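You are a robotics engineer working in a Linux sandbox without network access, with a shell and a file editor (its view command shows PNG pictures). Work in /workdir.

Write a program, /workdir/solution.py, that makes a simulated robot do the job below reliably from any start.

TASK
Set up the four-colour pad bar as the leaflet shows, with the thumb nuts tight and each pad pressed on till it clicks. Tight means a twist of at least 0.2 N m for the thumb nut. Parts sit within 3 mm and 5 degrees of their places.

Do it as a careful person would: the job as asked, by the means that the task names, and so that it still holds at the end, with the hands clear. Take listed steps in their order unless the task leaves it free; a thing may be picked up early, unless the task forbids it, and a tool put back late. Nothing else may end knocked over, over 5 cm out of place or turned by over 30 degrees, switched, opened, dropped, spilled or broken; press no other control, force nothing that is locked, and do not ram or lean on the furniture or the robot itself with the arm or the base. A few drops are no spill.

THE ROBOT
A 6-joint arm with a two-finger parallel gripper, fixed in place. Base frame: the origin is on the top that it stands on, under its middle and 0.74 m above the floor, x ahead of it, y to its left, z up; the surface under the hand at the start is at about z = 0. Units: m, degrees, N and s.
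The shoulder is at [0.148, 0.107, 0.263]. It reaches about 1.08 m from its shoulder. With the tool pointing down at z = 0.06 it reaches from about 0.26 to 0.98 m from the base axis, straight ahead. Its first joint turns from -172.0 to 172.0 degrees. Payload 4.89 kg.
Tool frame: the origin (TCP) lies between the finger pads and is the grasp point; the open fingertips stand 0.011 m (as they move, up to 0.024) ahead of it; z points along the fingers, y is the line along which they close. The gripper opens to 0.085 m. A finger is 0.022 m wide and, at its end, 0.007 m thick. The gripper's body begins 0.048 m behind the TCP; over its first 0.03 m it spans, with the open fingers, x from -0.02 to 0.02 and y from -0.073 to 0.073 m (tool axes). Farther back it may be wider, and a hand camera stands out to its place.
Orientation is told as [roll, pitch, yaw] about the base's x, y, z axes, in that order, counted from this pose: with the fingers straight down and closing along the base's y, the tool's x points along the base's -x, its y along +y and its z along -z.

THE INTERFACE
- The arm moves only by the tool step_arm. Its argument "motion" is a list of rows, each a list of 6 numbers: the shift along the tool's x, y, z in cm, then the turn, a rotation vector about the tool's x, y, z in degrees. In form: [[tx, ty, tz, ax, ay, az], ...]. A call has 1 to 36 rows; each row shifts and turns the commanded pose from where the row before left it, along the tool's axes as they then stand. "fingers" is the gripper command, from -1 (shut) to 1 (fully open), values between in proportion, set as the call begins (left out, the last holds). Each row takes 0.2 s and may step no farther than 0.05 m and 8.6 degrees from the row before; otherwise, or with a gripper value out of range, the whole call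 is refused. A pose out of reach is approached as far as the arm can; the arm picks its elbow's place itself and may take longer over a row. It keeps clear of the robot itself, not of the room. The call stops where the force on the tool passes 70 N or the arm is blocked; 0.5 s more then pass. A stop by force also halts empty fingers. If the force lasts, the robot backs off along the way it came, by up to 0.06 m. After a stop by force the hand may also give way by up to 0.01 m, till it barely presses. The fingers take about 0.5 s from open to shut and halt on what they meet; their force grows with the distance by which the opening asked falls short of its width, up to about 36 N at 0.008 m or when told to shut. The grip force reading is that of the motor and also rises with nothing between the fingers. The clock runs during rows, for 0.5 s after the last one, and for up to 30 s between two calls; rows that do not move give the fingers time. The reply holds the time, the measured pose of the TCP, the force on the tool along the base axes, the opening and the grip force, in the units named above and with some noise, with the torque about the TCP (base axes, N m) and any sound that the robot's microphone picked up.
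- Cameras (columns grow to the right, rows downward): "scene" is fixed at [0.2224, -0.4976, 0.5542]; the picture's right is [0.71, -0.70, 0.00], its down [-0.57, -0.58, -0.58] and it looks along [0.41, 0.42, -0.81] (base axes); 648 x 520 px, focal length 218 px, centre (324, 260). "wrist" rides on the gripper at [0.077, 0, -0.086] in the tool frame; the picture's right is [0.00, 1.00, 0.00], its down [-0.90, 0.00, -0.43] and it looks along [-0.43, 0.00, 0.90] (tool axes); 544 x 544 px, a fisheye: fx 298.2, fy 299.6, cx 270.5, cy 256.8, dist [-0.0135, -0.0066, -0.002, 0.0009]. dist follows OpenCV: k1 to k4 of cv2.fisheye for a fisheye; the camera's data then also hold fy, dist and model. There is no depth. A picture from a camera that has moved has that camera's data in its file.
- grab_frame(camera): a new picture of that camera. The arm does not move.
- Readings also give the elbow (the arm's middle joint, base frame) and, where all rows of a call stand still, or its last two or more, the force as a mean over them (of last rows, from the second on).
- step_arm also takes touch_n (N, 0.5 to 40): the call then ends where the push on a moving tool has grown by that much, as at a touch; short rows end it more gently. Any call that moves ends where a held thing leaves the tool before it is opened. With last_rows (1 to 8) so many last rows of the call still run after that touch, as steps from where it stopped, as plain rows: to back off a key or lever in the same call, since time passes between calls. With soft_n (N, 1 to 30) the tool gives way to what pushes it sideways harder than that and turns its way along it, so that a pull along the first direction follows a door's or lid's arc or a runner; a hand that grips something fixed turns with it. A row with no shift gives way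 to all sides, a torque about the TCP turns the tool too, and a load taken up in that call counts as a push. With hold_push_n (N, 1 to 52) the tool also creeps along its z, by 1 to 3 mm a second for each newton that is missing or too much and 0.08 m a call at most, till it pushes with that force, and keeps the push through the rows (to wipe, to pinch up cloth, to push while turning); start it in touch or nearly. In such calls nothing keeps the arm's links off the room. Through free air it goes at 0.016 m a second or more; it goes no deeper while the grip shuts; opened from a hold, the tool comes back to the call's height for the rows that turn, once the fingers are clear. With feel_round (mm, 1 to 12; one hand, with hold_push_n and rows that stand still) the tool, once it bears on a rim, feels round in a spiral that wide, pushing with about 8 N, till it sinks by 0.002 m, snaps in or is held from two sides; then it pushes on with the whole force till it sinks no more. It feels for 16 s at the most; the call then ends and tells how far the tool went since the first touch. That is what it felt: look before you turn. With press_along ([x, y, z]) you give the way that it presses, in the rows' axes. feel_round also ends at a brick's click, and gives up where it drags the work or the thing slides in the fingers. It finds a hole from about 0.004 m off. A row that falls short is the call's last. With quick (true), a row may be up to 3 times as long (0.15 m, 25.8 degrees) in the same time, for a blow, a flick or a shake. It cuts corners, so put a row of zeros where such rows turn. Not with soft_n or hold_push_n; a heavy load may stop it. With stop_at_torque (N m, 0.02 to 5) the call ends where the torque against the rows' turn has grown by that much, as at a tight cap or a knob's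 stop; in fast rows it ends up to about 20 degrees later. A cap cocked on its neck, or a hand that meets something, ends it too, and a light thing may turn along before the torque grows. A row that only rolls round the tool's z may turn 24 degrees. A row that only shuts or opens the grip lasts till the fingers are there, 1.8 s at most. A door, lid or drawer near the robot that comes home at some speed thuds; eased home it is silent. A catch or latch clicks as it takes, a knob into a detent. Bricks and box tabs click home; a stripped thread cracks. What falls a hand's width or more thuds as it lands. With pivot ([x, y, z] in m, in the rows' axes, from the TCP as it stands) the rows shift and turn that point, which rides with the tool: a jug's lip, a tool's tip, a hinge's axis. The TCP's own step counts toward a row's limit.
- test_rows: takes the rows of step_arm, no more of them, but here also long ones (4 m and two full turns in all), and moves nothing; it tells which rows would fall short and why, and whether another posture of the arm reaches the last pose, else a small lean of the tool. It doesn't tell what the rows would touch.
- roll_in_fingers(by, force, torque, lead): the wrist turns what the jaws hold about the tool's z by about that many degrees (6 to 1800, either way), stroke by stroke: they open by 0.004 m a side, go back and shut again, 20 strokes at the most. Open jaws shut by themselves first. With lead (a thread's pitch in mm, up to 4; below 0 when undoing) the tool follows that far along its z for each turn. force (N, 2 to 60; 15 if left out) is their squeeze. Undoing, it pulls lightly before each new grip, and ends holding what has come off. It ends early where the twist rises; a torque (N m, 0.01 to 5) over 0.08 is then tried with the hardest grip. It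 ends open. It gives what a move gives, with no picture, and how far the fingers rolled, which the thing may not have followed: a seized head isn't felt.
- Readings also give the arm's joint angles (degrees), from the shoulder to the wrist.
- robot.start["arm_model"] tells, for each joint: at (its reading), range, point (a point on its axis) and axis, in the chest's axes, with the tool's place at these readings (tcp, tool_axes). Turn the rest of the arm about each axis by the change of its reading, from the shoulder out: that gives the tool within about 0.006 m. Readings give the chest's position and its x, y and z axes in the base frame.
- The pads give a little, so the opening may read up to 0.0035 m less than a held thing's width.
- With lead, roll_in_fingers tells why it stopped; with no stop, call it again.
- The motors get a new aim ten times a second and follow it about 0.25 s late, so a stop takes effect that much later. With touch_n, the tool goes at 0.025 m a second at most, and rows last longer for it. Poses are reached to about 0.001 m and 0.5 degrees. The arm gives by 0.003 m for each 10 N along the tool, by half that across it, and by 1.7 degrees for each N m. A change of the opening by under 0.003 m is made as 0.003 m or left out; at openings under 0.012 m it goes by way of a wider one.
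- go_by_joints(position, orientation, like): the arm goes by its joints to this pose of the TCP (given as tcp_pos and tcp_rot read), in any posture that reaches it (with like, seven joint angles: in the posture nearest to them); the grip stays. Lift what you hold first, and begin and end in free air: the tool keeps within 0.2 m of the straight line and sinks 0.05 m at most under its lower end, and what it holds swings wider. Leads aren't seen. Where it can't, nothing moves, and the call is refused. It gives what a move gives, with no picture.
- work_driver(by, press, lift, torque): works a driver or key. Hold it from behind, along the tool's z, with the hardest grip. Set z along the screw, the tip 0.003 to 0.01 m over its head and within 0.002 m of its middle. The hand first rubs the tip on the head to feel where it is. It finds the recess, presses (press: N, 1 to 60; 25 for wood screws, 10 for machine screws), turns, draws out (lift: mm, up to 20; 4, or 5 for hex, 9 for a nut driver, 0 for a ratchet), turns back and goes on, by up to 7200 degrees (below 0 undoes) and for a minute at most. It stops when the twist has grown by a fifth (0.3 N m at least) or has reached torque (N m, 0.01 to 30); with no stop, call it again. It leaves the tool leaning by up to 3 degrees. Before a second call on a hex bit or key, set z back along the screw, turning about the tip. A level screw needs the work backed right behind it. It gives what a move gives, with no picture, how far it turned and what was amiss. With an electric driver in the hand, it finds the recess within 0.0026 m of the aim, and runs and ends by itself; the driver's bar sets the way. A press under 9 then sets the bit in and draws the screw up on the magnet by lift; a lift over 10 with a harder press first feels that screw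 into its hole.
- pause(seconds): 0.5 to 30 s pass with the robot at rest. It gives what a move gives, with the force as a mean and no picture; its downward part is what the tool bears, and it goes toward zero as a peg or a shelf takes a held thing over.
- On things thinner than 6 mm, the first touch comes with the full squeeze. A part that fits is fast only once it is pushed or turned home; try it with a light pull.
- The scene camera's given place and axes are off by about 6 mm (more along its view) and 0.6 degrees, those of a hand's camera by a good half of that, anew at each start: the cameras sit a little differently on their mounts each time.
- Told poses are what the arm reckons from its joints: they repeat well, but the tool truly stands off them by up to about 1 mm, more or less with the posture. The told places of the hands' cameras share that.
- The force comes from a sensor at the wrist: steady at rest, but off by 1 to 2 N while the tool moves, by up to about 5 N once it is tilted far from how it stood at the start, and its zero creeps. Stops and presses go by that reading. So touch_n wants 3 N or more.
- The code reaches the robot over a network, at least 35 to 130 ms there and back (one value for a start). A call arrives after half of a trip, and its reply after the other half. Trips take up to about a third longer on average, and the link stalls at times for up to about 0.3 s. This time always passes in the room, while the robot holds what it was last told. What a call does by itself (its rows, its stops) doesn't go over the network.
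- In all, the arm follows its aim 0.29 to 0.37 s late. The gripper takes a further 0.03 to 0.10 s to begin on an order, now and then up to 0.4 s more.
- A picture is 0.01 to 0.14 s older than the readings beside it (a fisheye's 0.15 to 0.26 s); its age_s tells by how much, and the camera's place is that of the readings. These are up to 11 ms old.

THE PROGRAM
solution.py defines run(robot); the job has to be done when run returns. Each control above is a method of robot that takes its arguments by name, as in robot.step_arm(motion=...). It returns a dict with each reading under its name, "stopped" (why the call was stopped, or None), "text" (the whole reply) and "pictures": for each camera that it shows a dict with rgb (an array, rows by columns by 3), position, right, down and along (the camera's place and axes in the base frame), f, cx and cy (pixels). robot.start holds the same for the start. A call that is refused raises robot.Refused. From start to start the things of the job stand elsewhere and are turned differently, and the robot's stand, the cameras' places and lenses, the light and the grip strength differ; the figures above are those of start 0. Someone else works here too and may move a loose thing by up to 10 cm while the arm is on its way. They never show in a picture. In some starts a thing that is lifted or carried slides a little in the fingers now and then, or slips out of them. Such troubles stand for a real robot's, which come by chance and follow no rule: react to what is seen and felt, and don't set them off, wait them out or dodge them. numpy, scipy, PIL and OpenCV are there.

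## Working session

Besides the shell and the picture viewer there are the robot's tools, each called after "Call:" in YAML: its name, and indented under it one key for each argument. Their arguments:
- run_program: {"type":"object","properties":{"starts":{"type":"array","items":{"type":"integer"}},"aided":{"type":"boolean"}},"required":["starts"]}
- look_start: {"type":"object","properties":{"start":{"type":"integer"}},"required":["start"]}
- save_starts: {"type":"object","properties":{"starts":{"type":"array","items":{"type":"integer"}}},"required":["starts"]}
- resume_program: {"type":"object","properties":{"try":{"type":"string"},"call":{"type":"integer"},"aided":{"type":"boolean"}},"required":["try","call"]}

Start 0 reads:
t: 0.0
tcp_pos: [0.5143, -0.2009, 0.2889]
tcp_rot: [0.0, -0.1, 0.0]
wrist_force: [0.0, 0.0, 0.0]
torque: [0.0, 0.0, 0.0]
finger_gap: 0.0851
grasp_force: 0.2
joint angles: [-39.5, 2.5, 0.0, 111.1, 113.7, 90.0, -39.5]
elbow: [0.079, -0.0072, 0.6878]
chest position: [-0.0, -0.0, 0.263]
chest axes: [[1.0, -0.0002, 0.0], [0.0002, 1.0, 0.0], [0.0, 0.0, 1.0]]
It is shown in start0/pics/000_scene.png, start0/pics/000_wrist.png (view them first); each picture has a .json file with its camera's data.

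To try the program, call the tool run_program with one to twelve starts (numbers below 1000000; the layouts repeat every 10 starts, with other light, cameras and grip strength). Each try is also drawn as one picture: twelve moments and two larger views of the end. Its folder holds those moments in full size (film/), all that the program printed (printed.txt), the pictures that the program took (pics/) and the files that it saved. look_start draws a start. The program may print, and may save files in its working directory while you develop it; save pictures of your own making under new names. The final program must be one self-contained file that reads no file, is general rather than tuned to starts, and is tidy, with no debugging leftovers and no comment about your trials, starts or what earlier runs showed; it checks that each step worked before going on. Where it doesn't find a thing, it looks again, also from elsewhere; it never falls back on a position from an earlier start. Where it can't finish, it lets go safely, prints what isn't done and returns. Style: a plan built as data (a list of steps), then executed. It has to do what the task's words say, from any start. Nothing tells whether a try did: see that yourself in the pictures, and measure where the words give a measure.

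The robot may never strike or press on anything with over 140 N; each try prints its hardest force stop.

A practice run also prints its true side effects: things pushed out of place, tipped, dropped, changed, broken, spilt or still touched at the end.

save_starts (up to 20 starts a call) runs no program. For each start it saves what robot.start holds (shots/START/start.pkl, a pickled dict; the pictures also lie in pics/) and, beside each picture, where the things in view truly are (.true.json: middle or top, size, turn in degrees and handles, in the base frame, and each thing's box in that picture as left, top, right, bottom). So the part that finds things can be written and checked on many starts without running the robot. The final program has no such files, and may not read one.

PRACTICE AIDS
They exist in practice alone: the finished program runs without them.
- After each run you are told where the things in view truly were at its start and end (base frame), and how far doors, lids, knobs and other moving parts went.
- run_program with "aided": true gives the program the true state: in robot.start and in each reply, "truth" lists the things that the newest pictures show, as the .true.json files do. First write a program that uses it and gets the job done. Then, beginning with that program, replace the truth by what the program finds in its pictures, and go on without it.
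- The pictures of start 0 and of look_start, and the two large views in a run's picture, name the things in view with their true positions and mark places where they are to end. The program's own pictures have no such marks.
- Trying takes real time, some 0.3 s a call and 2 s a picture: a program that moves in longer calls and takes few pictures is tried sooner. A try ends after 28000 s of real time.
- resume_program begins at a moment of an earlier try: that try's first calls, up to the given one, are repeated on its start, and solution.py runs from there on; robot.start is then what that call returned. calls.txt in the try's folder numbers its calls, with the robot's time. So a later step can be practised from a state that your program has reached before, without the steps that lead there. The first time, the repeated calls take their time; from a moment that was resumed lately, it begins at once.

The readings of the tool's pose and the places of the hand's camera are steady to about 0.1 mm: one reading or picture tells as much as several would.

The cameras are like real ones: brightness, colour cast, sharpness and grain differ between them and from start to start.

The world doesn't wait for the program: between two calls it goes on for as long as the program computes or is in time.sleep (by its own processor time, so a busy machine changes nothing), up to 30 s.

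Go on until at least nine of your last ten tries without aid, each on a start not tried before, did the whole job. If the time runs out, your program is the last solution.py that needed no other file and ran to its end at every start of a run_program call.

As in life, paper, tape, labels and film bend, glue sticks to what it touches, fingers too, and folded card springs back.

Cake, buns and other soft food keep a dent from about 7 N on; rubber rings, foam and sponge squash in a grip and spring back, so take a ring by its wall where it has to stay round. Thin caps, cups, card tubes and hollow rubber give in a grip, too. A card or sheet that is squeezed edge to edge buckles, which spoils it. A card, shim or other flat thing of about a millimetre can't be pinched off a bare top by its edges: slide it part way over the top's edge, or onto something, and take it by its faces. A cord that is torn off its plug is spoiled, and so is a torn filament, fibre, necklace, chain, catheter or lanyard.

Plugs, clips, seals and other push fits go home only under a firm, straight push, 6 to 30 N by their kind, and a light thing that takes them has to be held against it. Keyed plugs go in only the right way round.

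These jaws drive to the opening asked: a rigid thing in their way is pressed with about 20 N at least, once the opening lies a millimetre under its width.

```bash
cd /workdir; ls -laR . | head -50; cat start0/pics/*.json; nproc; python3 -c "import cv2, numpy, scipy; print(cv2.__version__, numpy.__version__, scipy.__version__)"
```

```text
.:
total 16
drwxr-xr-x  4 agent agent 4096 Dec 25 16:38 .
drwxr-xr-x 22 root  root  4096 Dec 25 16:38 ..
drwxr-xr-x  2 agent agent 4096 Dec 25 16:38 pics
drwxr-xr-x  3 agent agent 4096 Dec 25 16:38 start0

./pics:
total 8
drwxr-xr-x 2 agent agent 4096 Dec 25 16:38 .
drwxr-xr-x 4 agent agent 4096 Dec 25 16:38 ..

./start0:
total 12
drwxr-xr-x 3 agent agent 4096 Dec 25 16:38 .
drwxr-xr-x 4 agent agent 4096 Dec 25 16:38 ..
drwxr-xr-x 2 agent agent 4096 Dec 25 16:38 pics

./start0/pics:
total 912
drwxr-xr-x 2 agent agent   4096 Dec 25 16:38 .
drwxr-xr-x 3 agent agent   4096 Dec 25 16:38 ..
-rw-r--r-- 1 agent agent    199 Jan  1  1970 000_scene.json
-rw-r--r-- 1 agent agent 469921 Jan  1  1970 000_scene.png
-rw-r--r-- 1 agent agent    275 Jan  1  1970 000_wrist.json
-rw-r--r-- 1 agent agent 443605 Jan  1  1970 000_wrist.png
{"position": [0.2224, -0.4976, 0.5542], "right": [0.7125, -0.7017, 0.0], "down": [-0.5699, -0.5787, -0.5834], "along": [0.4093, 0.4157, -0.8122], "f": 217.5, "cx": 324.0, "cy": 260.0, "age_s": 0.047}{"position": [0.4372, -0.2003, 0.3748], "right": [-0.0006, 1.0, -0.0016], "down": [0.9021, 0.0012, 0.4315], "along": [0.4315, -0.0012, -0.9021], "f": 298.2, "cx": 270.5, "cy": 256.8, "fy": 299.6, "dist": [-0.0135, -0.0066, -0.002, 0.0009], "model": "fisheye", "age_s": 0.215}2
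4.12.0 2.3.5 1.16.1
```

View /workdir/start0/pics/000_scene.png

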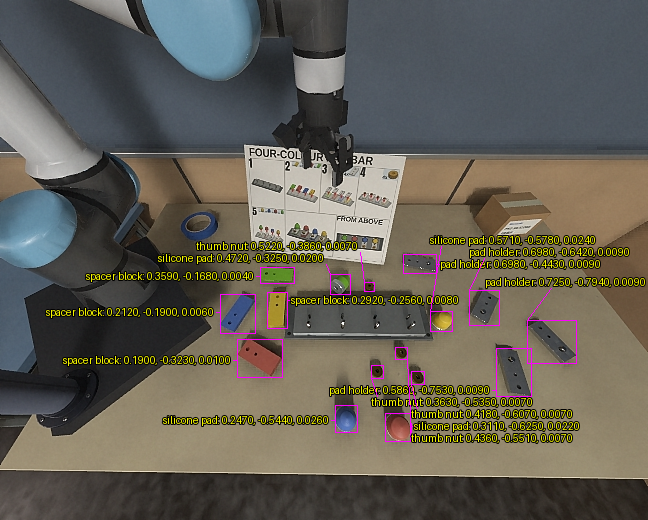

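View /workdir/start0/pics/000_wrist.png

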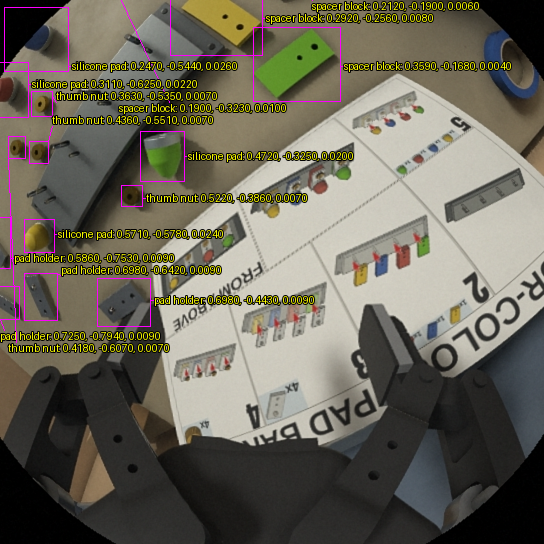

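Call:
save_starts:
  starts: [0,1,2,3,4,5,6,7,8,9,10,11,12,13,14,15,16,17,18,19]

```text
shots/0: start.pkl, pics/000_scene.true.json, pics/000_wrist.true.json
shots/1: start.pkl, pics/000_scene.true.json, pics/000_wrist.true.json
shots/2: start.pkl, pics/000_scene.true.json, pics/000_wrist.true.json
shots/3: start.pkl, pics/000_scene.true.json, pics/000_wrist.true.json
shots/4: start.pkl, pics/000_scene.true.json, pics/000_wrist.true.json
shots/5: start.pkl, pics/000_scene.true.json, pics/000_wrist.true.json
shots/6: start.pkl, pics/000_scene.true.json, pics/000_wrist.true.json
shots/7: start.pkl, pics/000_scene.true.json, pics/000_wrist.true.json
shots/8: start.pkl, pics/000_scene.true.json, pics/000_wrist.true.json
shots/9: start.pkl, pics/000_scene.true.json, pics/000_wrist.true.json
shots/10: start.pkl, pics/000_scene.true.json, pics/000_wrist.true.json
shots/11: start.pkl, pics/000_scene.true.json, pics/000_wrist.true.json
shots/12: start.pkl, pics/000_scene.true.json, pics/000_wrist.true.json
shots/13: start.pkl, pics/000_scene.true.json, pics/000_wrist.true.json
shots/14: start.pkl, pics/000_scene.true.json, pics/000_wrist.true.json
shots/15: start.pkl, pics/000_scene.true.json, pics/000_wrist.true.json
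shots/16: start.pkl, pics/000_scene.true.json, pics/000_wrist.true.json
shots/17: start.pkl, pics/000_scene.true.json, pics/000_wrist.true.json
shots/18: start.pkl, pics/000_scene.true.json, pics/000_wrist.true.json
shots/19: start.pkl, pics/000_scene.true.json, pics/000_wrist.true.json
```

```bash
cd /workdir; ls -R shots/0; python3 -c "
import json,pickle
d=json.load(open('shots/0/pics/000_scene.true.json'))
print(type(d))
for t in (d if isinstance(d,list) else d.items()): print(t)
s=pickle.load(open('shots/0/start.pkl','rb'))
for k,v in s.items():
    if k=='pictures':
        for c,p in v.items(): print(c,{a:(b.shape if a=='rgb' else b) for a,b in p.items()})
    else: print(k,v)
"
```

```text
shots/0:
pics
start.pkl

shots/0/pics:
000_scene.json
000_scene.png
000_scene.true.json
000_wrist.json
000_wrist.png
000_wrist.true.json
<class 'dict'>
('time_s', 0.0)
('things', [{'name': 'spacer block', 'centre': [0.359, -0.168, 0.004], 'size': [0.042, 0.093, 0.008], 'yaw': -139.0, 'tilt': 0, 'foot_top_z': [0.0, 0.008], 'box': [260, 267, 294, 283]}, {'name': 'pad holder', 'centre': [0.586, -0.753, 0.009], 'size': [0.042, 0.093, 0.018], 'yaw': -54.0, 'tilt': 0, 'foot_top_z': [0.0, 0.018], 'box': [496, 348, 531, 396]}, {'name': 'spacer block', 'centre': [0.19, -0.323, 0.01], 'size': [0.042, 0.093, 0.02], 'yaw': -162.0, 'tilt': 0, 'foot_top_z': [0.0, 0.02], 'box': [237, 339, 282, 377]}, {'name': 'pad holder', 'centre': [0.698, -0.443, 0.009], 'size': [0.042, 0.093, 0.018], 'yaw': -148.0, 'tilt': 0, 'foot_top_z': [0.0, 0.018], 'box': [403, 254, 436, 273]}, {'name': 'spacer block', 'centre': [0.212, -0.19, 0.006], 'size': [0.042, 0.093, 0.012], 'yaw': -68.0, 'tilt': 0, 'foot_top_z': [0.0, 0.012], 'box': [220, 294, 255, 333]}, {'name': 'pad holder', 'centre': [0.725, -0.794, 0.009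], 'size': [0.042, 0.093, 0.018], 'yaw': 158.0, 'tilt': 0, 'foot_top_z': [0.0, 0.018], 'box': [527, 320, 576, 363]}, {'name': 'spacer block', 'centre': [0.292, -0.256, 0.008], 'size': [0.042, 0.093, 0.016], 'yaw': 138.0, 'tilt': 0, 'foot_top_z': [0.0, 0.016], 'box': [267, 292, 287, 328]}, {'name': 'pad holder', 'centre': [0.698, -0.642, 0.009], 'size': [0.042, 0.093, 0.018], 'yaw': 94.0, 'tilt': 0, 'foot_top_z': [0.0, 0.018], 'box': [469, 290, 499, 325]}, {'name': 'thumb nut', 'centre': [0.363, -0.535, 0.007], 'size': [0.026, 0.026, 0.013], 'yaw': -11.0, 'tilt': 0, 'foot_top_z': [0.0, 0.013], 'box': [371, 365, 383, 378]}, {'name': 'silicone pad', 'centre': [0.472, -0.325, 0.02], 'size': [0.044, 0.044, 0.056], 'yaw': 4.0, 'tilt': 97, 'foot_top_z': [-0.005, 0.045], 'box': [330, 274, 350, 294]}, {'name': 'thumb nut', 'centre': [0.522, -0.386, 0.007], 'size': [0.026, 0.026, 0.013], 'yaw': 141.0, 'tilt': 0, 'foot_top_z': [0.0, 0.013], 'box': [364, 282, 374, 291]}, {'name': 'silicone pad', 'centre': [0.311, -0.625, 0.022], 'size': [0.044, 0.044, 0.044], 'yaw': -145.0, 'tilt': 0, 'foot_top_z': [0.0, 0.044], 'box': [385, 413, 410, 441]}, {'name': 'thumb nut', 'centre': [0.418, -0.607, 0.007], 'size': [0.026, 0.026, 0.013], 'yaw': 137.0, 'tilt': 0, 'foot_top_z': [0.0, 0.013], 'box': [411, 371, 424, 384]}, {'name': 'silicone pad', 'centre': [0.247, -0.544, 0.026], 'size': [0.044, 0.044, 0.052], 'yaw': -43.0, 'tilt': 0, 'foot_top_z': [0.0, 0.052], 'box': [335, 405, 357, 432]}, {'name': 'thumb nut', 'centre': [0.436, -0.551, 0.007], 'size': [0.026, 0.026, 0.013], 'yaw': 36.0, 'tilt': 0, 'foot_top_z': [0.0, 0.013], 'box': [395, 347, 407, 359]}, {'name': 'silicone pad', 'centre': [0.571, -0.578, 0.024], 'size': [0.044, 0.044, 0.048], 'yaw': 42.0, 'tilt': 0, 'foot_top_z': [0.0, 0.048],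 'box': [430, 311, 452, 331]}])
stopped None
text t: 0.0
tcp_pos: [0.5143, -0.2009, 0.2889]
tcp_rot: [0.0, -0.1, 0.0]
wrist_force: [0.0, 0.0, 0.0]
torque: [0.0, 0.0, 0.0]
finger_gap: 0.0851
grasp_force: 0.2
joint angles: [-39.5, 2.5, 0.0, 111.1, 113.7, 90.0, -39.5]
elbow: [0.079, -0.0072, 0.6878]
chest position: [-0.0, -0.0, 0.263]
chest axes: [[1.0, -0.0002, 0.0], [0.0002, 1.0, 0.0], [0.0, 0.0, 1.0]]
t 0.0
tcp_pos [0.5143, -0.2009, 0.2889]
tcp_rot [0.0, -0.1, 0.0]
wrist_force [0.0, 0.0, 0.0]
torque [0.0, 0.0, 0.0]
finger_gap 0.0851
grasp_force 0.2
joint angles [-39.5, 2.5, 0.0, 111.1, 113.7, 90.0, -39.5]
elbow [0.079, -0.0072, 0.6878]
chest position [-0.0, -0.0, 0.263]
chest axes [[1.0, -0.0002, 0.0], [0.0002, 1.0, 0.0], [0.0, 0.0, 1.0]]
scene {'position': array([ 0.2224, -0.4976,  0.5542]), 'right': array([ 0.7125, -0.7017,  0.    ]), 'down': array([-0.5699, -0.5787, -0.5834]), 'along': array([ 0.4093,  0.4157, -0.8122]), 'f': 217.5, 'cx': 324.0, 'cy': 260.0, 'age_s': 0.047, 'rgb': (520, 648, 3)}
wrist {'position': array([ 0.4372, -0.2003,  0.3748]), 'right': array([-6.0e-04,  1.0e+00, -1.6e-03]), 'down': array([0.9021, 0.0012, 0.4315]), 'along': array([ 0.4315, -0.0012, -0.9021]), 'f': 298.2, 'cx': 270.5, 'cy': 256.8, 'fy': 299.6, 'dist': array([-0.0135, -0.0066, -0.002 ,  0.0009]), 'model': 'fisheye', 'age_s': 0.215, 'rgb': (544, 544, 3)}
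arm_model {'at': [-39.48, 2.53, 0.0, 111.06, 113.67, 90.01, -39.48], 'range': [[-170.0, 170.0], [-95.0, 112.0], [0.0, 0.0], [2.0, 164.0], [-66.0, 273.0], [-170.0, 170.0], [-175.0, 175.0]], 'point': [[0.06, 0.0, 0.0], [0.1477, 0.1065, 0.0], [0.1477, 0.1065, 0.0], [0.0789, -0.0065, 0.4246], [0.3562, -0.2349, 0.2677], [0.437, -0.1369, 0.2677], [0.5142, -0.2006, 0.1678]], 'axis': [[0.0, 0.0, 1.0], [0.6358, 0.7719, 0.0], [0.0, 0.0, 0.0], [0.6358, 0.7719, 0.0], [-0.6358, -0.7719, 0.0], [-0.7719, 0.6358, -0.0012], [0.0009, -0.0009, -1.0]], 'slides': [False, False, False, False, False, False, False], 'tcp': [0.5144, -0.2007, 0.0258], 'tool_axes': [[-1.0, 0.0, -0.0009], [0.0, 1.0, -0.0009], [0.0009, -0.0009, -1.0]]}
```

```bash
cd /workdir; mkdir -p v; cat > montage.py <<'E'
import sys,cv2,numpy as np
def mont(ims,cols):
    h=max(i.shape[0] for i in ims); w=max(i.shape[1] for i in ims)
    rows=(len(ims)+cols-1)//cols
    out=np.zeros((rows*h,cols*w,3),np.uint8)
    for k,i in enumerate(ims):
        out[k//cols*h:k//cols*h+i.shape[0],k%cols*w:k%cols*w+i.shape[1]]=i
    return out
if __name__=='__main__':
    cv2.imwrite(sys.argv[1],mont([cv2.imread(f) for f in sys.argv[3:]],int(sys.argv[2])))
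E
python3 montage.py v/a.png 3 shots/{0,1,2,3,4,5}/pics/000_scene.png; python3 montage.py v/b.png 3 shots/{6,7,8,9,10,11}/pics/000_scene.png;  python3 montage.py v/c.png 4 shots/{0,1,2,3,4,5,6,7,8,9,10,11}/pics/000_wrist.png
```

```text
(no output)
```

View /workdir/v/a.png

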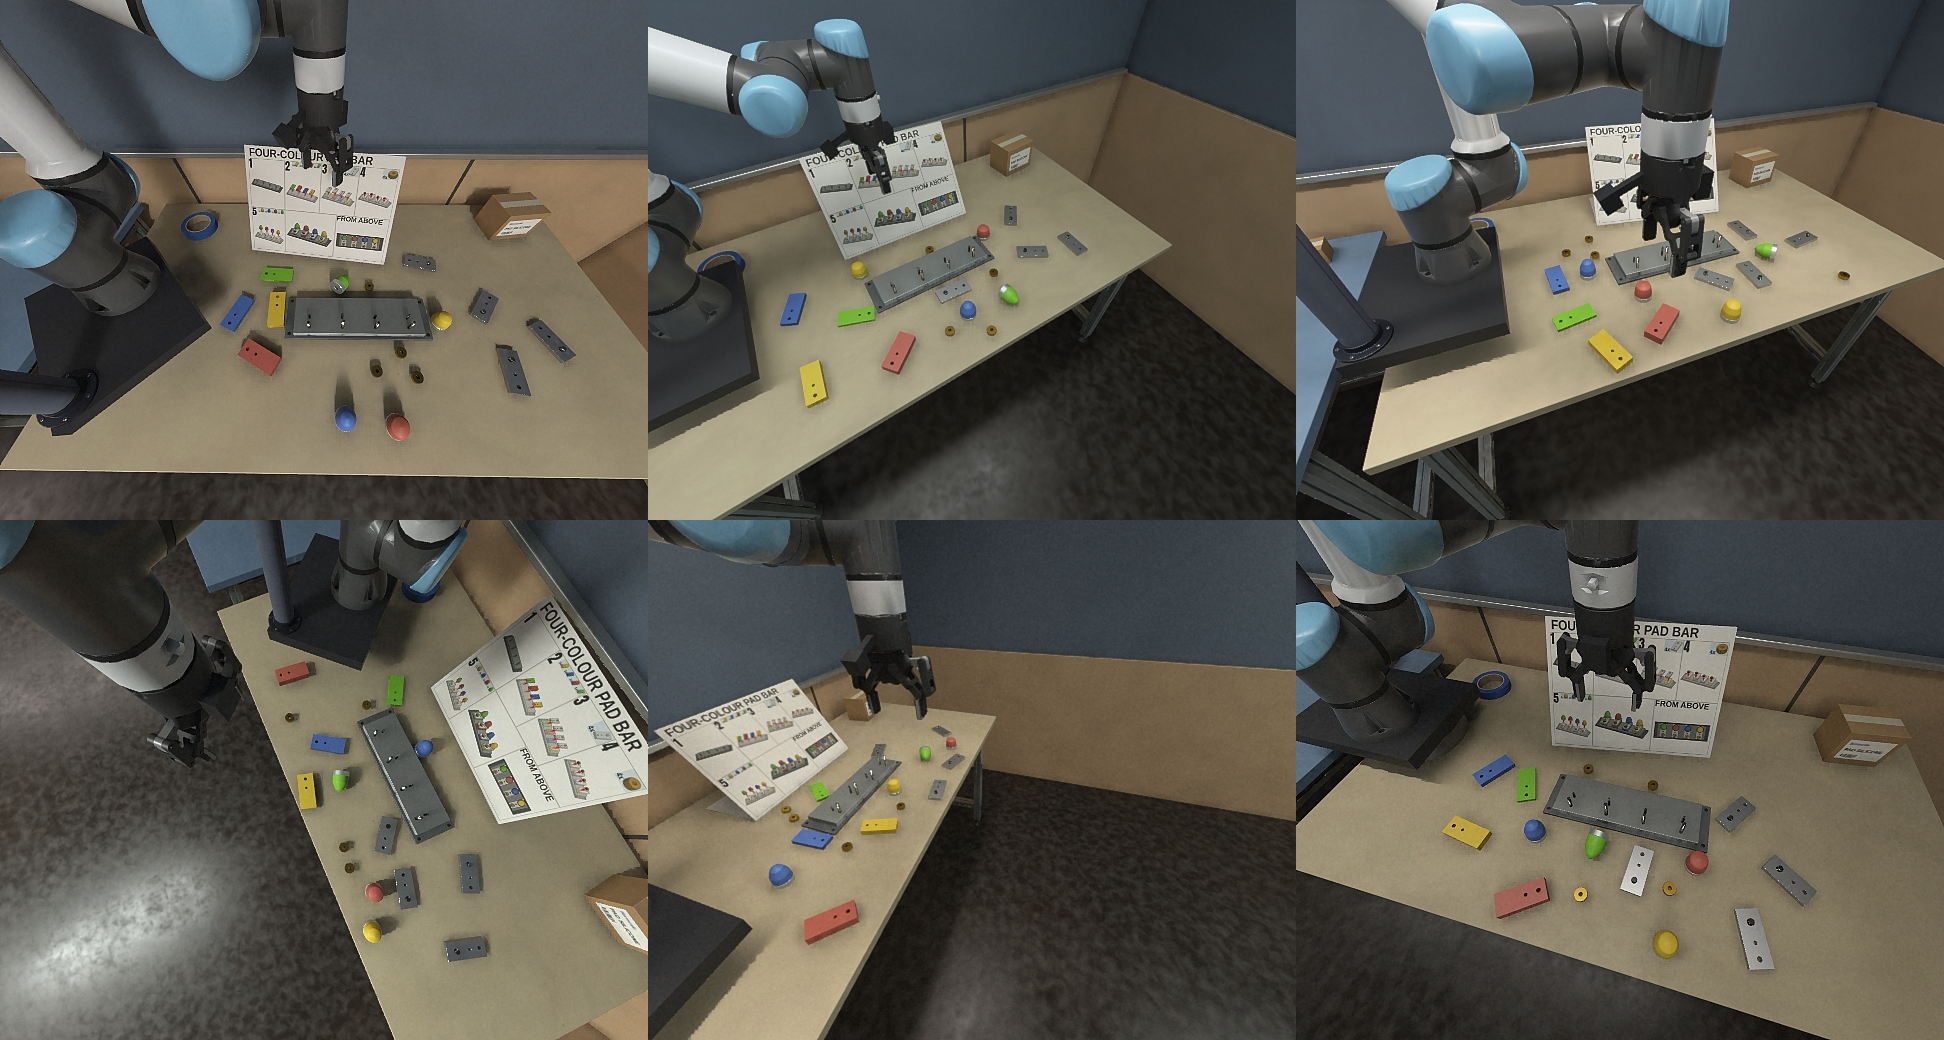

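View /workdir/v/b.png

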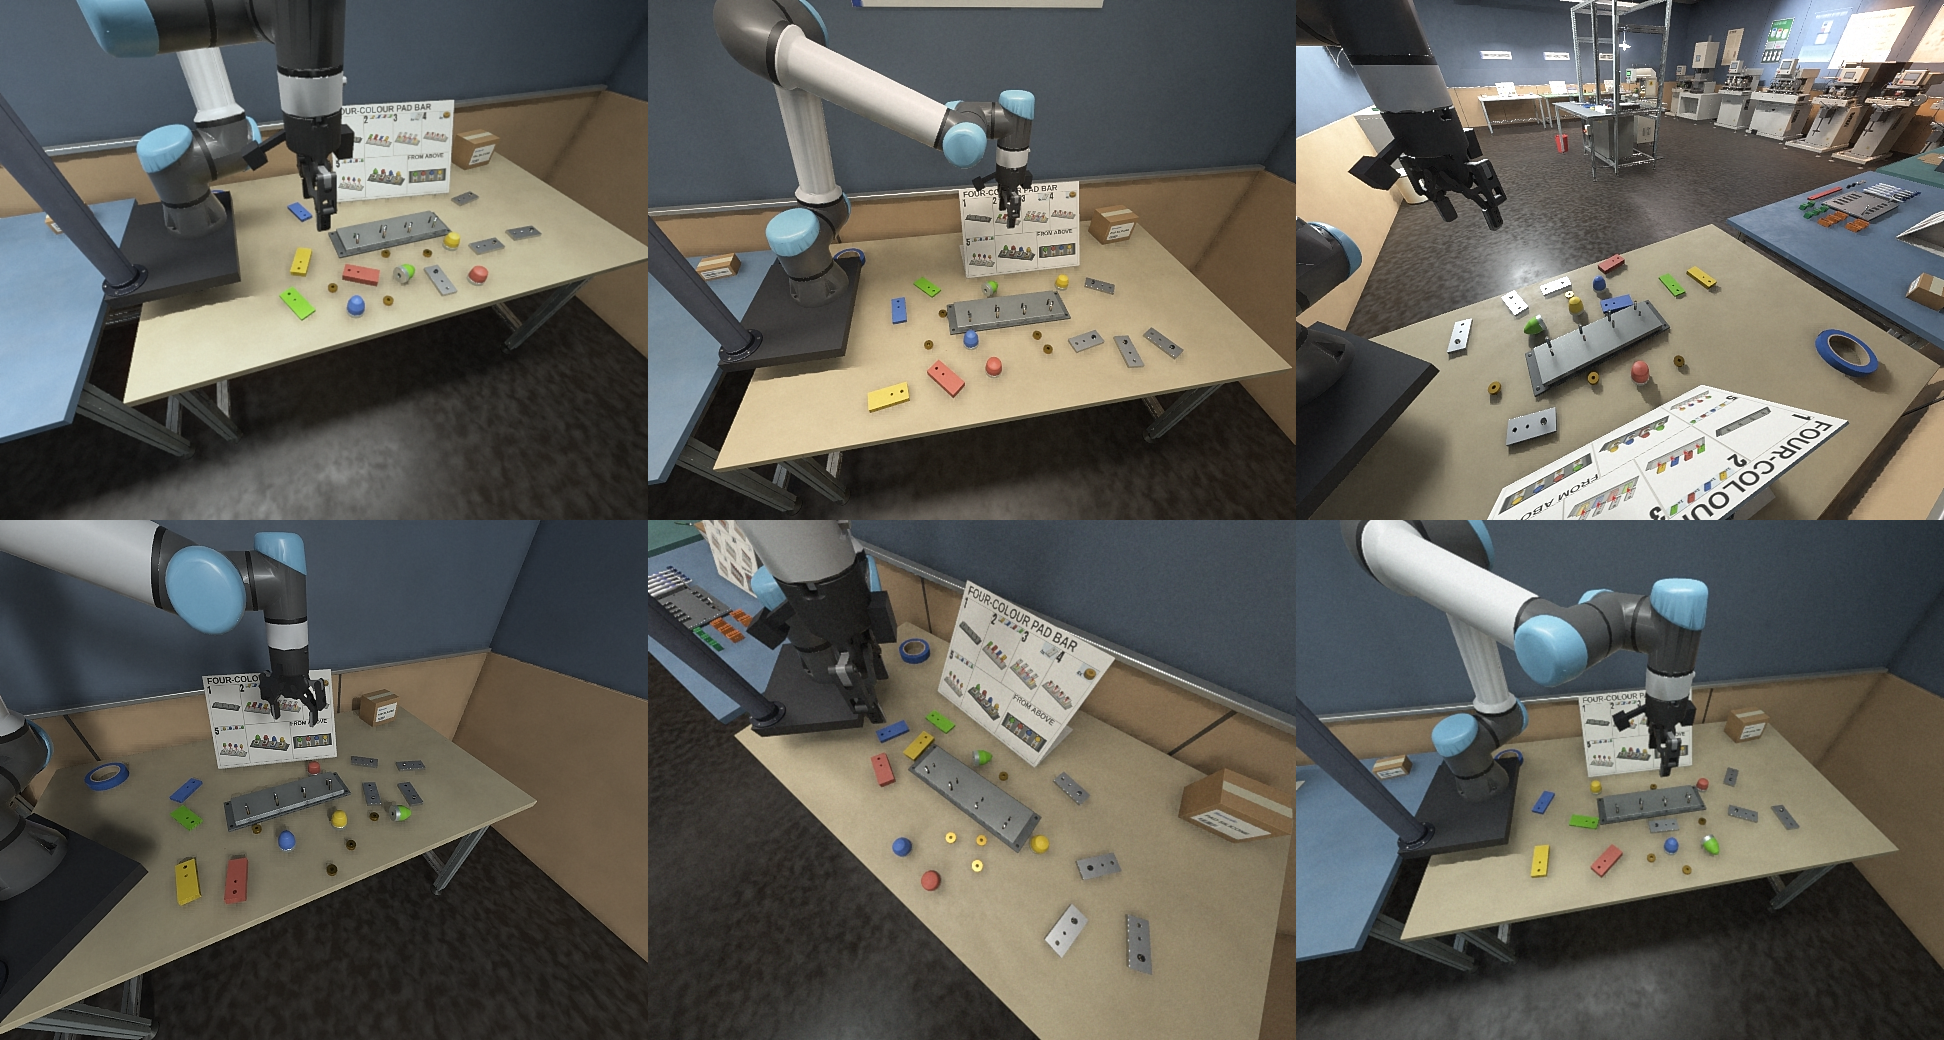

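View /workdir/v/c.png

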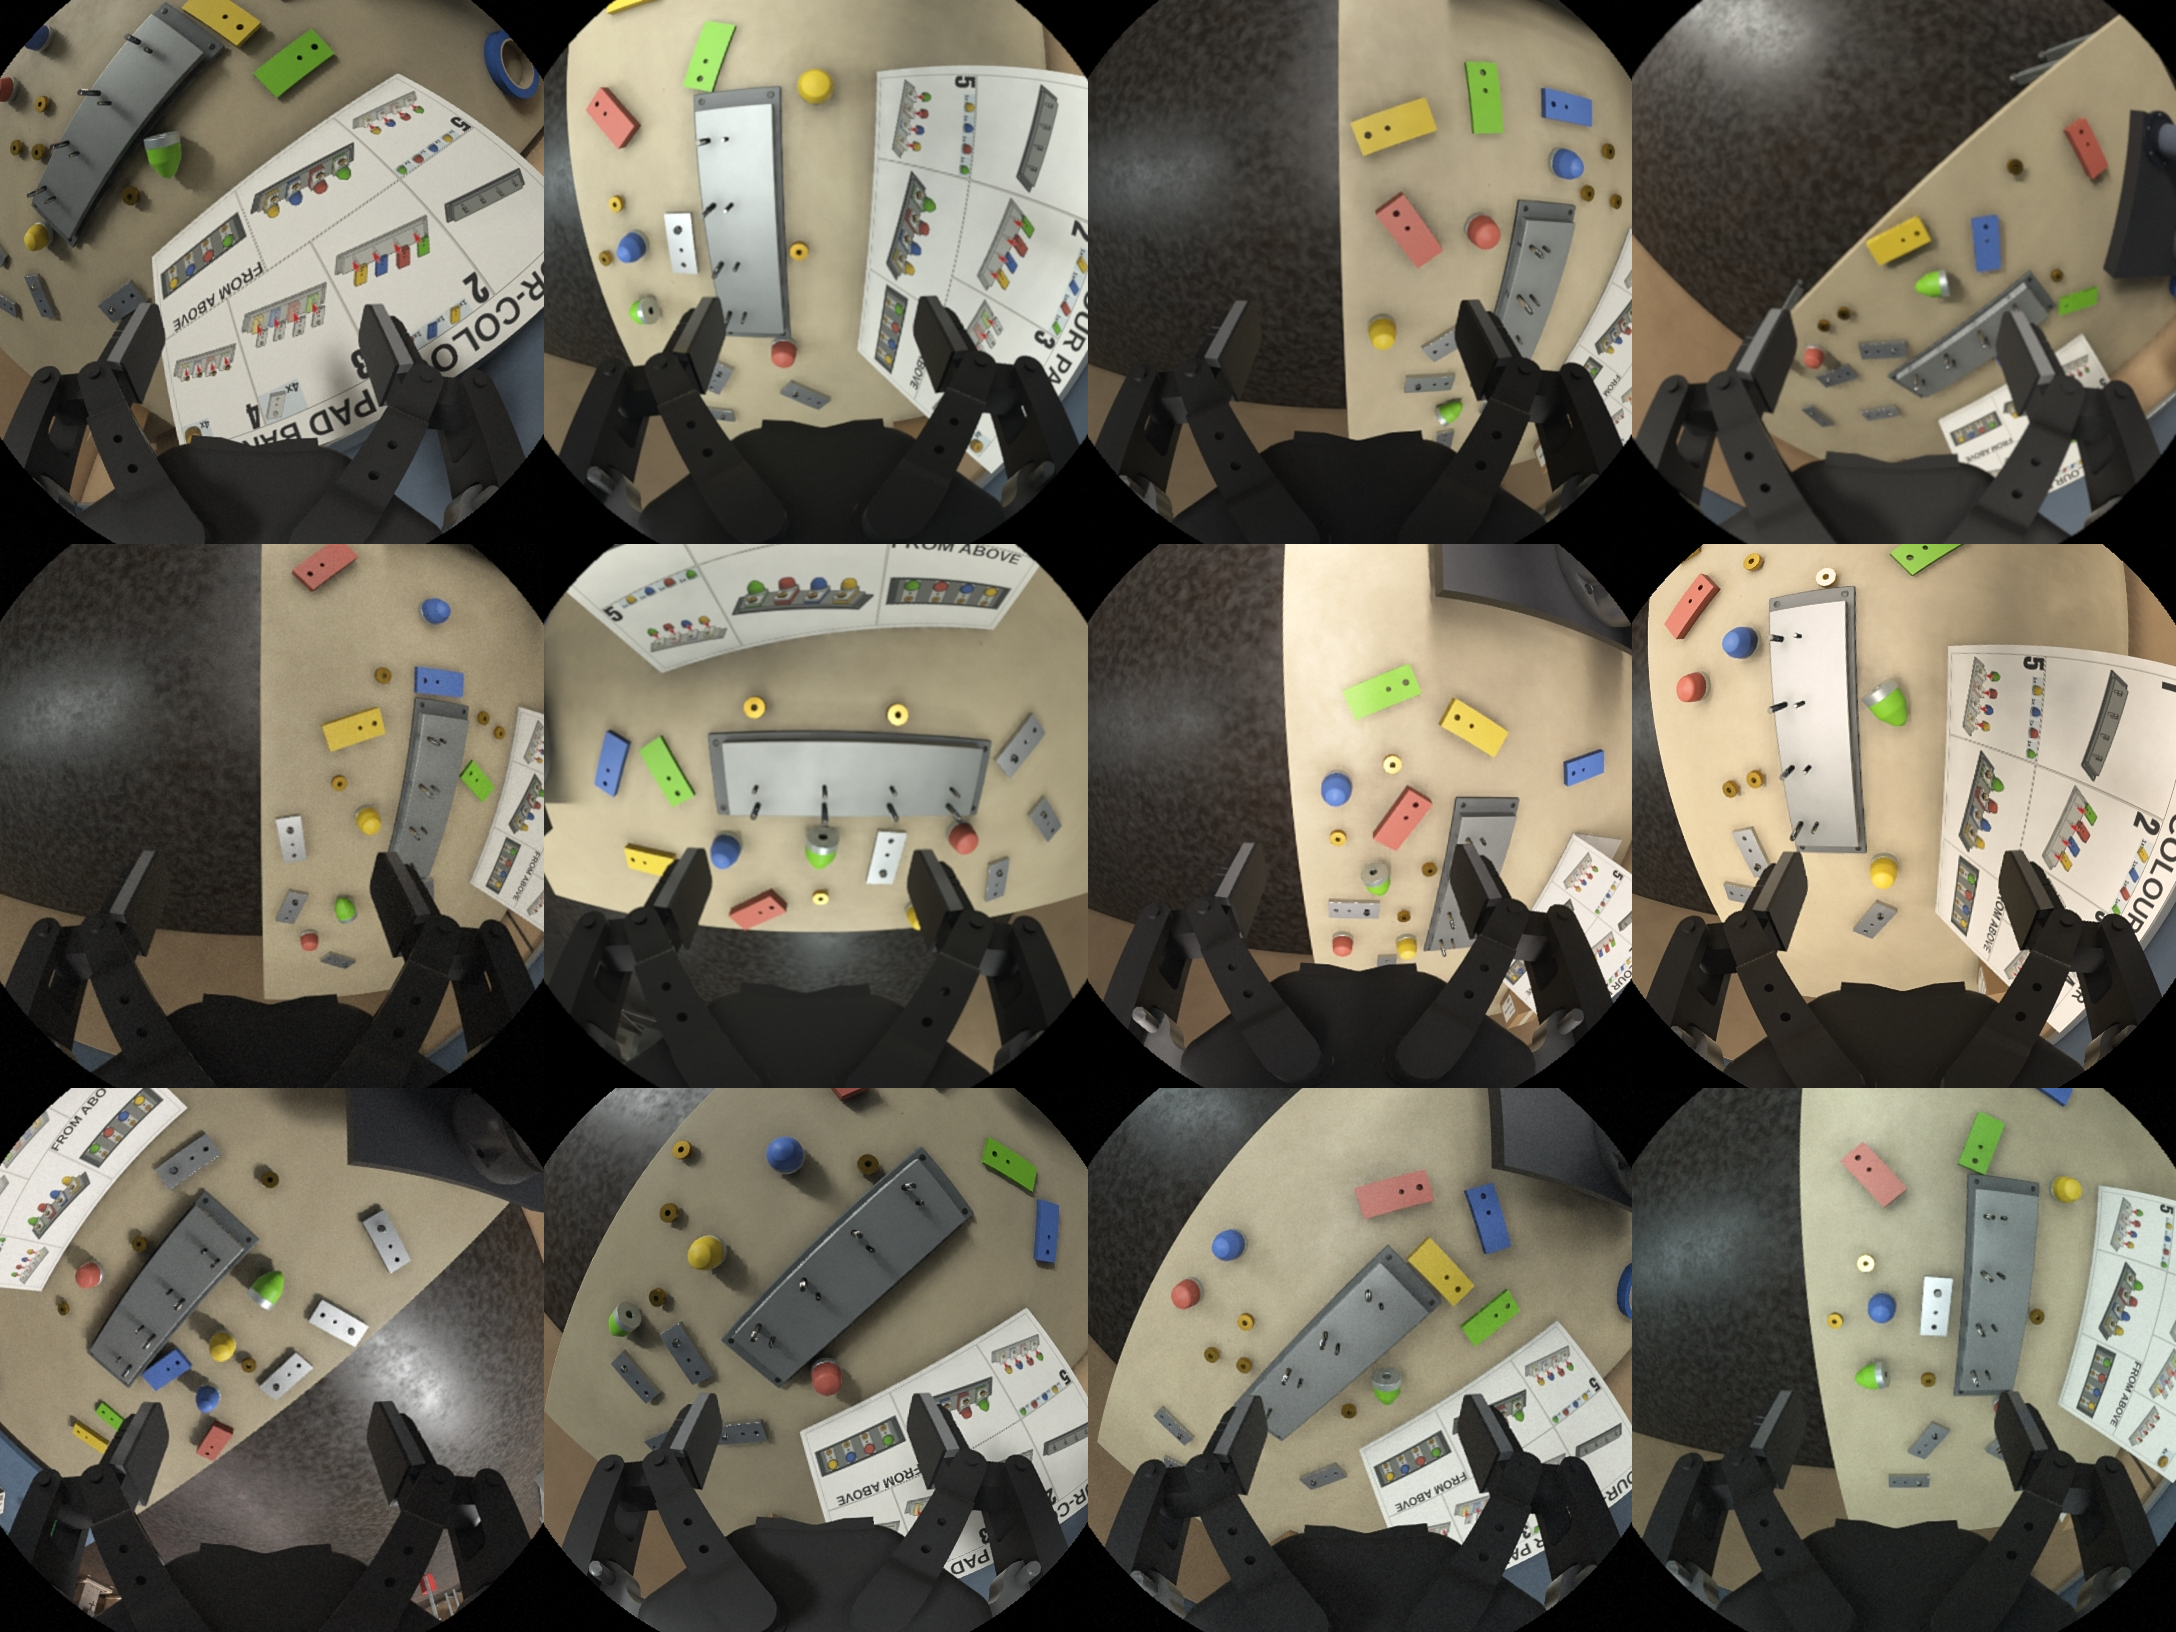

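```bash
cd /workdir; python3 -c "
import json,pickle,numpy as np
for s in range(20):
    st=pickle.load(open(f'shots/{s}/start.pkl','rb'))
    print(s,st['tcp_pos'],st['tcp_rot'],st['joint angles'],'scene',st['scene']['position'],st['scene']['f'],'wf',st['wrist']['f'],st['wrist']['cx'],st['wrist']['cy'], st['wrist']['rgb'].shape)
for s in range(10):
    d=json.load(open(f'shots/{s}/pics/000_scene.true.json'))['things']
    print(s)
    for t in sorted(d,key=lambda t:(t['name'],t['size'][2])): print('   ',t['name'][:9],t['centre'],t['size'],t['yaw'],t['tilt'], [k for k in t if k not in ('name','centre','size','yaw','tilt','foot_top_z','box')] or '') if s<3 or t['name'][0:2]=='si' and t['tilt']>0 else None
"
```

```text
Traceback (most recent call last):
  File "<string>", line 5, in <module>
    print(s,st['tcp_pos'],st['tcp_rot'],st['joint angles'],'scene',st['scene']['position'],st['scene']['f'],'wf',st['wrist']['f'],st['wrist']['cx'],st['wrist']['cy'], st['wrist']['rgb'].shape)
                                                                   ~~^^^^^^^^^
KeyError: 'scene'
```

Call:
look_start:
  start: 5

```text
t: 0.0
tcp_pos: [0.0406, 0.5447, 0.2665]
tcp_rot: [0.0, 0.0, -0.1]
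wrist_force: [0.0, 0.0, 0.0]
torque: [0.0, 0.0, 0.0]
finger_gap: 0.0853
grasp_force: 0.1
joint angles: [77.8, 10.3, 0.0, 105.7, 116.1, 90.0, 77.9]
elbow: [0.0689, 0.0758, 0.681]
chest position: [0.0001, -0.0, 0.2631]
chest axes: [[1.0, -0.0004, 0.0], [0.0004, 1.0, 0.0], [0.0, 0.0, 1.0]]
pictures: runs/002_start5/pics/000_scene.png, runs/002_start5/pics/000_wrist.png
```

```bash
cd /workdir; python3 -c "
import json,pickle,numpy as np
for s in range(20):
    st=pickle.load(open(f'shots/{s}/start.pkl','rb')); P=st['pictures']
    print(s,st['tcp_pos'],st['tcp_rot'],st['joint angles'],'scene',P['scene']['position'],P['scene']['f'],'wf',P['wrist']['f'],P['wrist']['cx'],P['wrist']['cy'], P['wrist']['rgb'].shape)
for s in range(10):
    d=json.load(open(f'shots/{s}/pics/000_scene.true.json'))['things']
    print(s)
    for t in sorted(d,key=lambda t:(t['name'],t['size'][2])): print('   ',t['name'][:9],t['centre'],t['size'],t['yaw'],t['tilt'], [k for k in t if k not in ('name','centre','size','yaw','tilt','foot_top_z','box')] or '') if s in (1,5) or t['name'][0:2]=='si' and t['tilt']>0 else None
"
```

```text
0 [0.5143, -0.2009, 0.2889] [0.0, -0.1, 0.0] [-39.5, 2.5, 0.0, 111.1, 113.7, 90.0, -39.5] scene [ 0.2224 -0.4976  0.5542] 217.5 wf 298.2 270.5 256.8 (544, 544, 3)
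1 [0.5408, 0.003, 0.2831] [-0.1, -0.1, -0.1] [-15.8, 0.6, 0.0, 113.9, 114.7, 90.0, -15.8] scene [ 0.402  -0.6467  0.7146] 310.1 wf 298.2 270.5 256.8 (544, 544, 3)
2 [0.4056, -0.3222, 0.2788] [0.0, 0.0, 0.1] [-59.5, -0.2, 0.0, 115.5, 115.3, 90.0, -59.6] scene [ 0.2216 -0.6458  0.5553] 313.2 wf 298.2 270.5 256.8 (544, 544, 3)
3 [0.0263, -0.563, 0.3646] [0.0, 0.0, 0.0] [-107.2, 8.6, 0.0, 92.7, 101.3, 90.0, -107.2] scene [ 0.2196 -0.649   0.7133] 264.9 wf 298.2 270.5 256.8 (544, 544, 3)
4 [0.4601, -0.3809, 0.3656] [0.0, 0.0, 0.0] [-57.6, 7.0, 0.0, 94.4, 101.3, 90.0, -57.6] scene [ 0.0545 -0.6486  0.5555] 272.4 wf 298.2 270.5 256.8 (544, 544, 3)
5 [0.0406, 0.5447, 0.2665] [0.0, 0.0, -0.1] [77.8, 10.3, 0.0, 105.7, 116.1, 90.0, 77.9] scene [0.3968 0.6492 0.5542] 273.7 wf 298.2 270.5 256.8 (544, 544, 3)
6 [0.3155, -0.2955, 0.2978] [0.1, 0.0, 0.1] [-69.3, -13.6, 0.0, 124.0, 110.2, 90.0, -69.3] scene [ 0.2242 -0.6352  0.5428] 274.3 wf 298.2 270.5 256.8 (544, 544, 3)
7 [0.6025, 0.0165, 0.2853] [0.0, 0.0, 0.0] [-12.6, 8.9, 0.0, 104.5, 113.4, 90.0, -12.6] scene [ 0.4007 -0.6456  0.7152] 289.6 wf 298.2 270.5 256.8 (544, 544, 3)
8 [0.2963, -0.3149, 0.3682] [0.1, 0.0, 0.0] [-73.0, -15.9, 0.0, 114.9, 98.9, 90.0, -73.0] scene [ 0.0542 -0.6487  0.5552] 228.7 wf 298.2 270.5 256.8 (544, 544, 3)
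9 [0.5035, -0.3893, 0.2806] [0.0, 0.0, 0.0] [-54.4, 15.4, 0.0, 97.2, 112.5, 90.0, -54.4] scene [ 0.0541 -0.6484  0.5552] 249.9 wf 298.2 270.5 256.8 (544, 544, 3)
10 [0.2946, -0.3671, 0.3131] [0.0, 0.0, 0.0] [-75.3, -7.5, 0.0, 116.8, 109.3, 90.0, -75.3] scene [ 0.4003 -0.6475  0.5537] 221.3 wf 298.2 270.5 256.8 (544, 544, 3)
11 [0.5517, -0.2422, 0.3515] [-0.1, 0.1, 0.1] [-40.4, 6.8, 0.0, 96.7, 103.5, 90.1, -40.4] scene [ 0.4007 -0.646   0.7149] 256.4 wf 298.2 270.5 256.8 (544, 544, 3)
12 [0.462, -0.1922, 0.2692] [0.1, 0.1, 0.0] [-43.1, -3.3, 0.0, 120.0, 116.5, 90.0, -43.1] scene [ 0.2233 -0.6465  0.5556] 278.4 wf 298.2 270.5 256.8 (544, 544, 3)
13 [0.473, -0.4038, 0.2758] [0.0, 0.0, 0.0] [-57.8, 14.0, 0.0, 99.6, 113.6, 90.0, -57.8] scene [ 0.0529 -0.6476  0.5545] 277.5 wf 298.2 270.5 256.8 (544, 544, 3)
14 [0.4866, -0.0441, 0.308] [-0.1, 0.0, 0.1] [-24.1, -8.3, 0.0, 118.2, 109.9, 90.0, -24.2] scene [ 0.401  -0.498   0.7136] 241.9 wf 298.2 270.5 256.8 (544, 544, 3)
15 [0.463, 0.3702, 0.2794] [0.0, 0.0, 0.0] [28.4, 9.9, 0.0, 104.2, 114.1, 90.0, 28.4] scene [0.0524 0.6496 0.7137] 309.2 wf 298.2 270.5 256.8 (544, 544, 3)
16 [0.531, -0.0091, 0.3331] [0.0, 0.0, 0.1] [-17.7, -3.3, 0.0, 109.9, 106.7, 90.0, -17.7] scene [ 0.4018 -0.4968  0.5545] 231.9 wf 298.2 270.5 256.8 (544, 544, 3)
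17 [0.3342, -0.4929, 0.2699] [0.0, 0.0, 0.1] [-74.7, 12.6, 0.0, 102.4, 115.0, 90.0, -74.7] scene [ 0.4005 -0.4974  0.7139] 278.8 wf 298.2 270.5 256.8 (544, 544, 3)
18 [0.2581, -0.4181, 0.273] [0.0, 0.0, 0.0] [-81.5, -1.2, 0.0, 117.4, 116.2, 90.0, -81.5] scene [ 0.399  -0.6484  0.5534] 217.2 wf 298.2 270.5 256.8 (544, 544, 3)
19 [0.3666, -0.333, 0.3038] [0.0, 0.0, 0.0] [-64.6, -4.5, 0.0, 115.6, 111.1, 90.0, -64.6] scene [ 0.0533 -0.4993  0.7143] 307.5 wf 298.2 270.5 256.8 (544, 544, 3)
0
    silicone  [0.472, -0.325, 0.02] [0.044, 0.044, 0.056] 4.0 97 
1
    pad holde [0.897, -0.191, 0.009] [0.042, 0.093, 0.018] 60.0 0 
    pad holde [1.028, -0.228, 0.009] [0.042, 0.093, 0.018] 0.0 0 
    pad holde [0.618, -0.192, 0.009] [0.042, 0.093, 0.018] 87.0 0 
    pad holde [0.94, -0.019, 0.009] [0.042, 0.093, 0.018] 144.0 0 
    silicone  [0.807, -0.051, 0.022] [0.044, 0.044, 0.044] -104.0 0 
    silicone  [0.418, 0.002, 0.024] [0.044, 0.044, 0.048] -151.0 0 
    silicone  [0.617, -0.274, 0.026] [0.044, 0.044, 0.052] -44.0 0 
    silicone  [0.736, -0.296, 0.02] [0.044, 0.044, 0.056] -75.0 97 
    spacer bl [0.364, -0.13, 0.004] [0.042, 0.093, 0.008] 71.0 0 
    spacer bl [0.229, -0.023, 0.006] [0.042, 0.093, 0.012] -25.0 0 
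    spacer bl [0.229, -0.25, 0.008] [0.042, 0.093, 0.016] -4.0 0 
    spacer bl [0.42, -0.283, 0.01] [0.042, 0.093, 0.02] -50.0 0 
    thumb nut [0.55, -0.296, 0.007] [0.026, 0.026, 0.013] -87.0 0 
    thumb nut [0.748, -0.198, 0.007] [0.026, 0.026, 0.013] 59.0 0 
    thumb nut [0.64, -0.349, 0.007] [0.026, 0.026, 0.013] -86.0 0 
    thumb nut [0.63, -0.021, 0.007] [0.026, 0.026, 0.013] 16.0 0 
2
    silicone  [0.841, -0.132, 0.02] [0.044, 0.044, 0.056] 132.0 97 
3
    silicone  [0.206, -0.511, 0.02] [0.044, 0.044, 0.056] -76.0 97 
4
    silicone  [0.835, -0.225, 0.02] [0.044, 0.044, 0.056] -153.0 97 
5
    pad holde [0.222, 0.652, 0.009] [0.042, 0.093, 0.018] -95.0 0 
    pad holde [0.164, 0.945, 0.009] [0.042, 0.093, 0.018] 143.0 0 
    pad holde [0.041, 0.841, 0.009] [0.042, 0.093, 0.018] -127.0 0 
    pad holde [0.286, 0.875, 0.009] [0.042, 0.093, 0.018] 106.0 0 
    silicone  [0.182, 0.763, 0.022] [0.044, 0.044, 0.044] -98.0 0 
    silicone  [0.336, 0.726, 0.024] [0.044, 0.044, 0.048] 173.0 0 
    silicone  [0.201, 0.422, 0.026] [0.044, 0.044, 0.052] 14.0 0 
    silicone  [0.201, 0.556, 0.02] [0.044, 0.044, 0.056] -81.0 96 
    spacer bl [0.089, 0.347, 0.004] [0.042, 0.093, 0.008] 114.0 0 
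    spacer bl [0.072, 0.251, 0.006] [0.042, 0.093, 0.012] 58.0 0 
    spacer bl [0.239, 0.28, 0.008] [0.042, 0.093, 0.016] -9.0 0 
    spacer bl [0.329, 0.453, 0.01] [0.042, 0.093, 0.02] -146.0 0 
    thumb nut [0.009, 0.478, 0.007] [0.026, 0.026, 0.013] 120.0 0 
    thumb nut [0.016, 0.644, 0.007] [0.026, 0.026, 0.013] 144.0 0 
    thumb nut [0.243, 0.719, 0.007] [0.026, 0.026, 0.013] 133.0 0 
    thumb nut [0.296, 0.557, 0.007] [0.026, 0.026, 0.013] -44.0 0 
6
    silicone  [0.563, -0.262, 0.02] [0.044, 0.044, 0.056] 18.0 97 
7
    silicone  [0.57, 0.002, 0.02] [0.044, 0.044, 0.056] 34.0 97 
8
    silicone  [0.327, -0.314, 0.02] [0.044, 0.044, 0.056] 142.0 97 
9
    silicone  [0.556, -0.677, 0.02] [0.044, 0.044, 0.056] -59.0 97 
```

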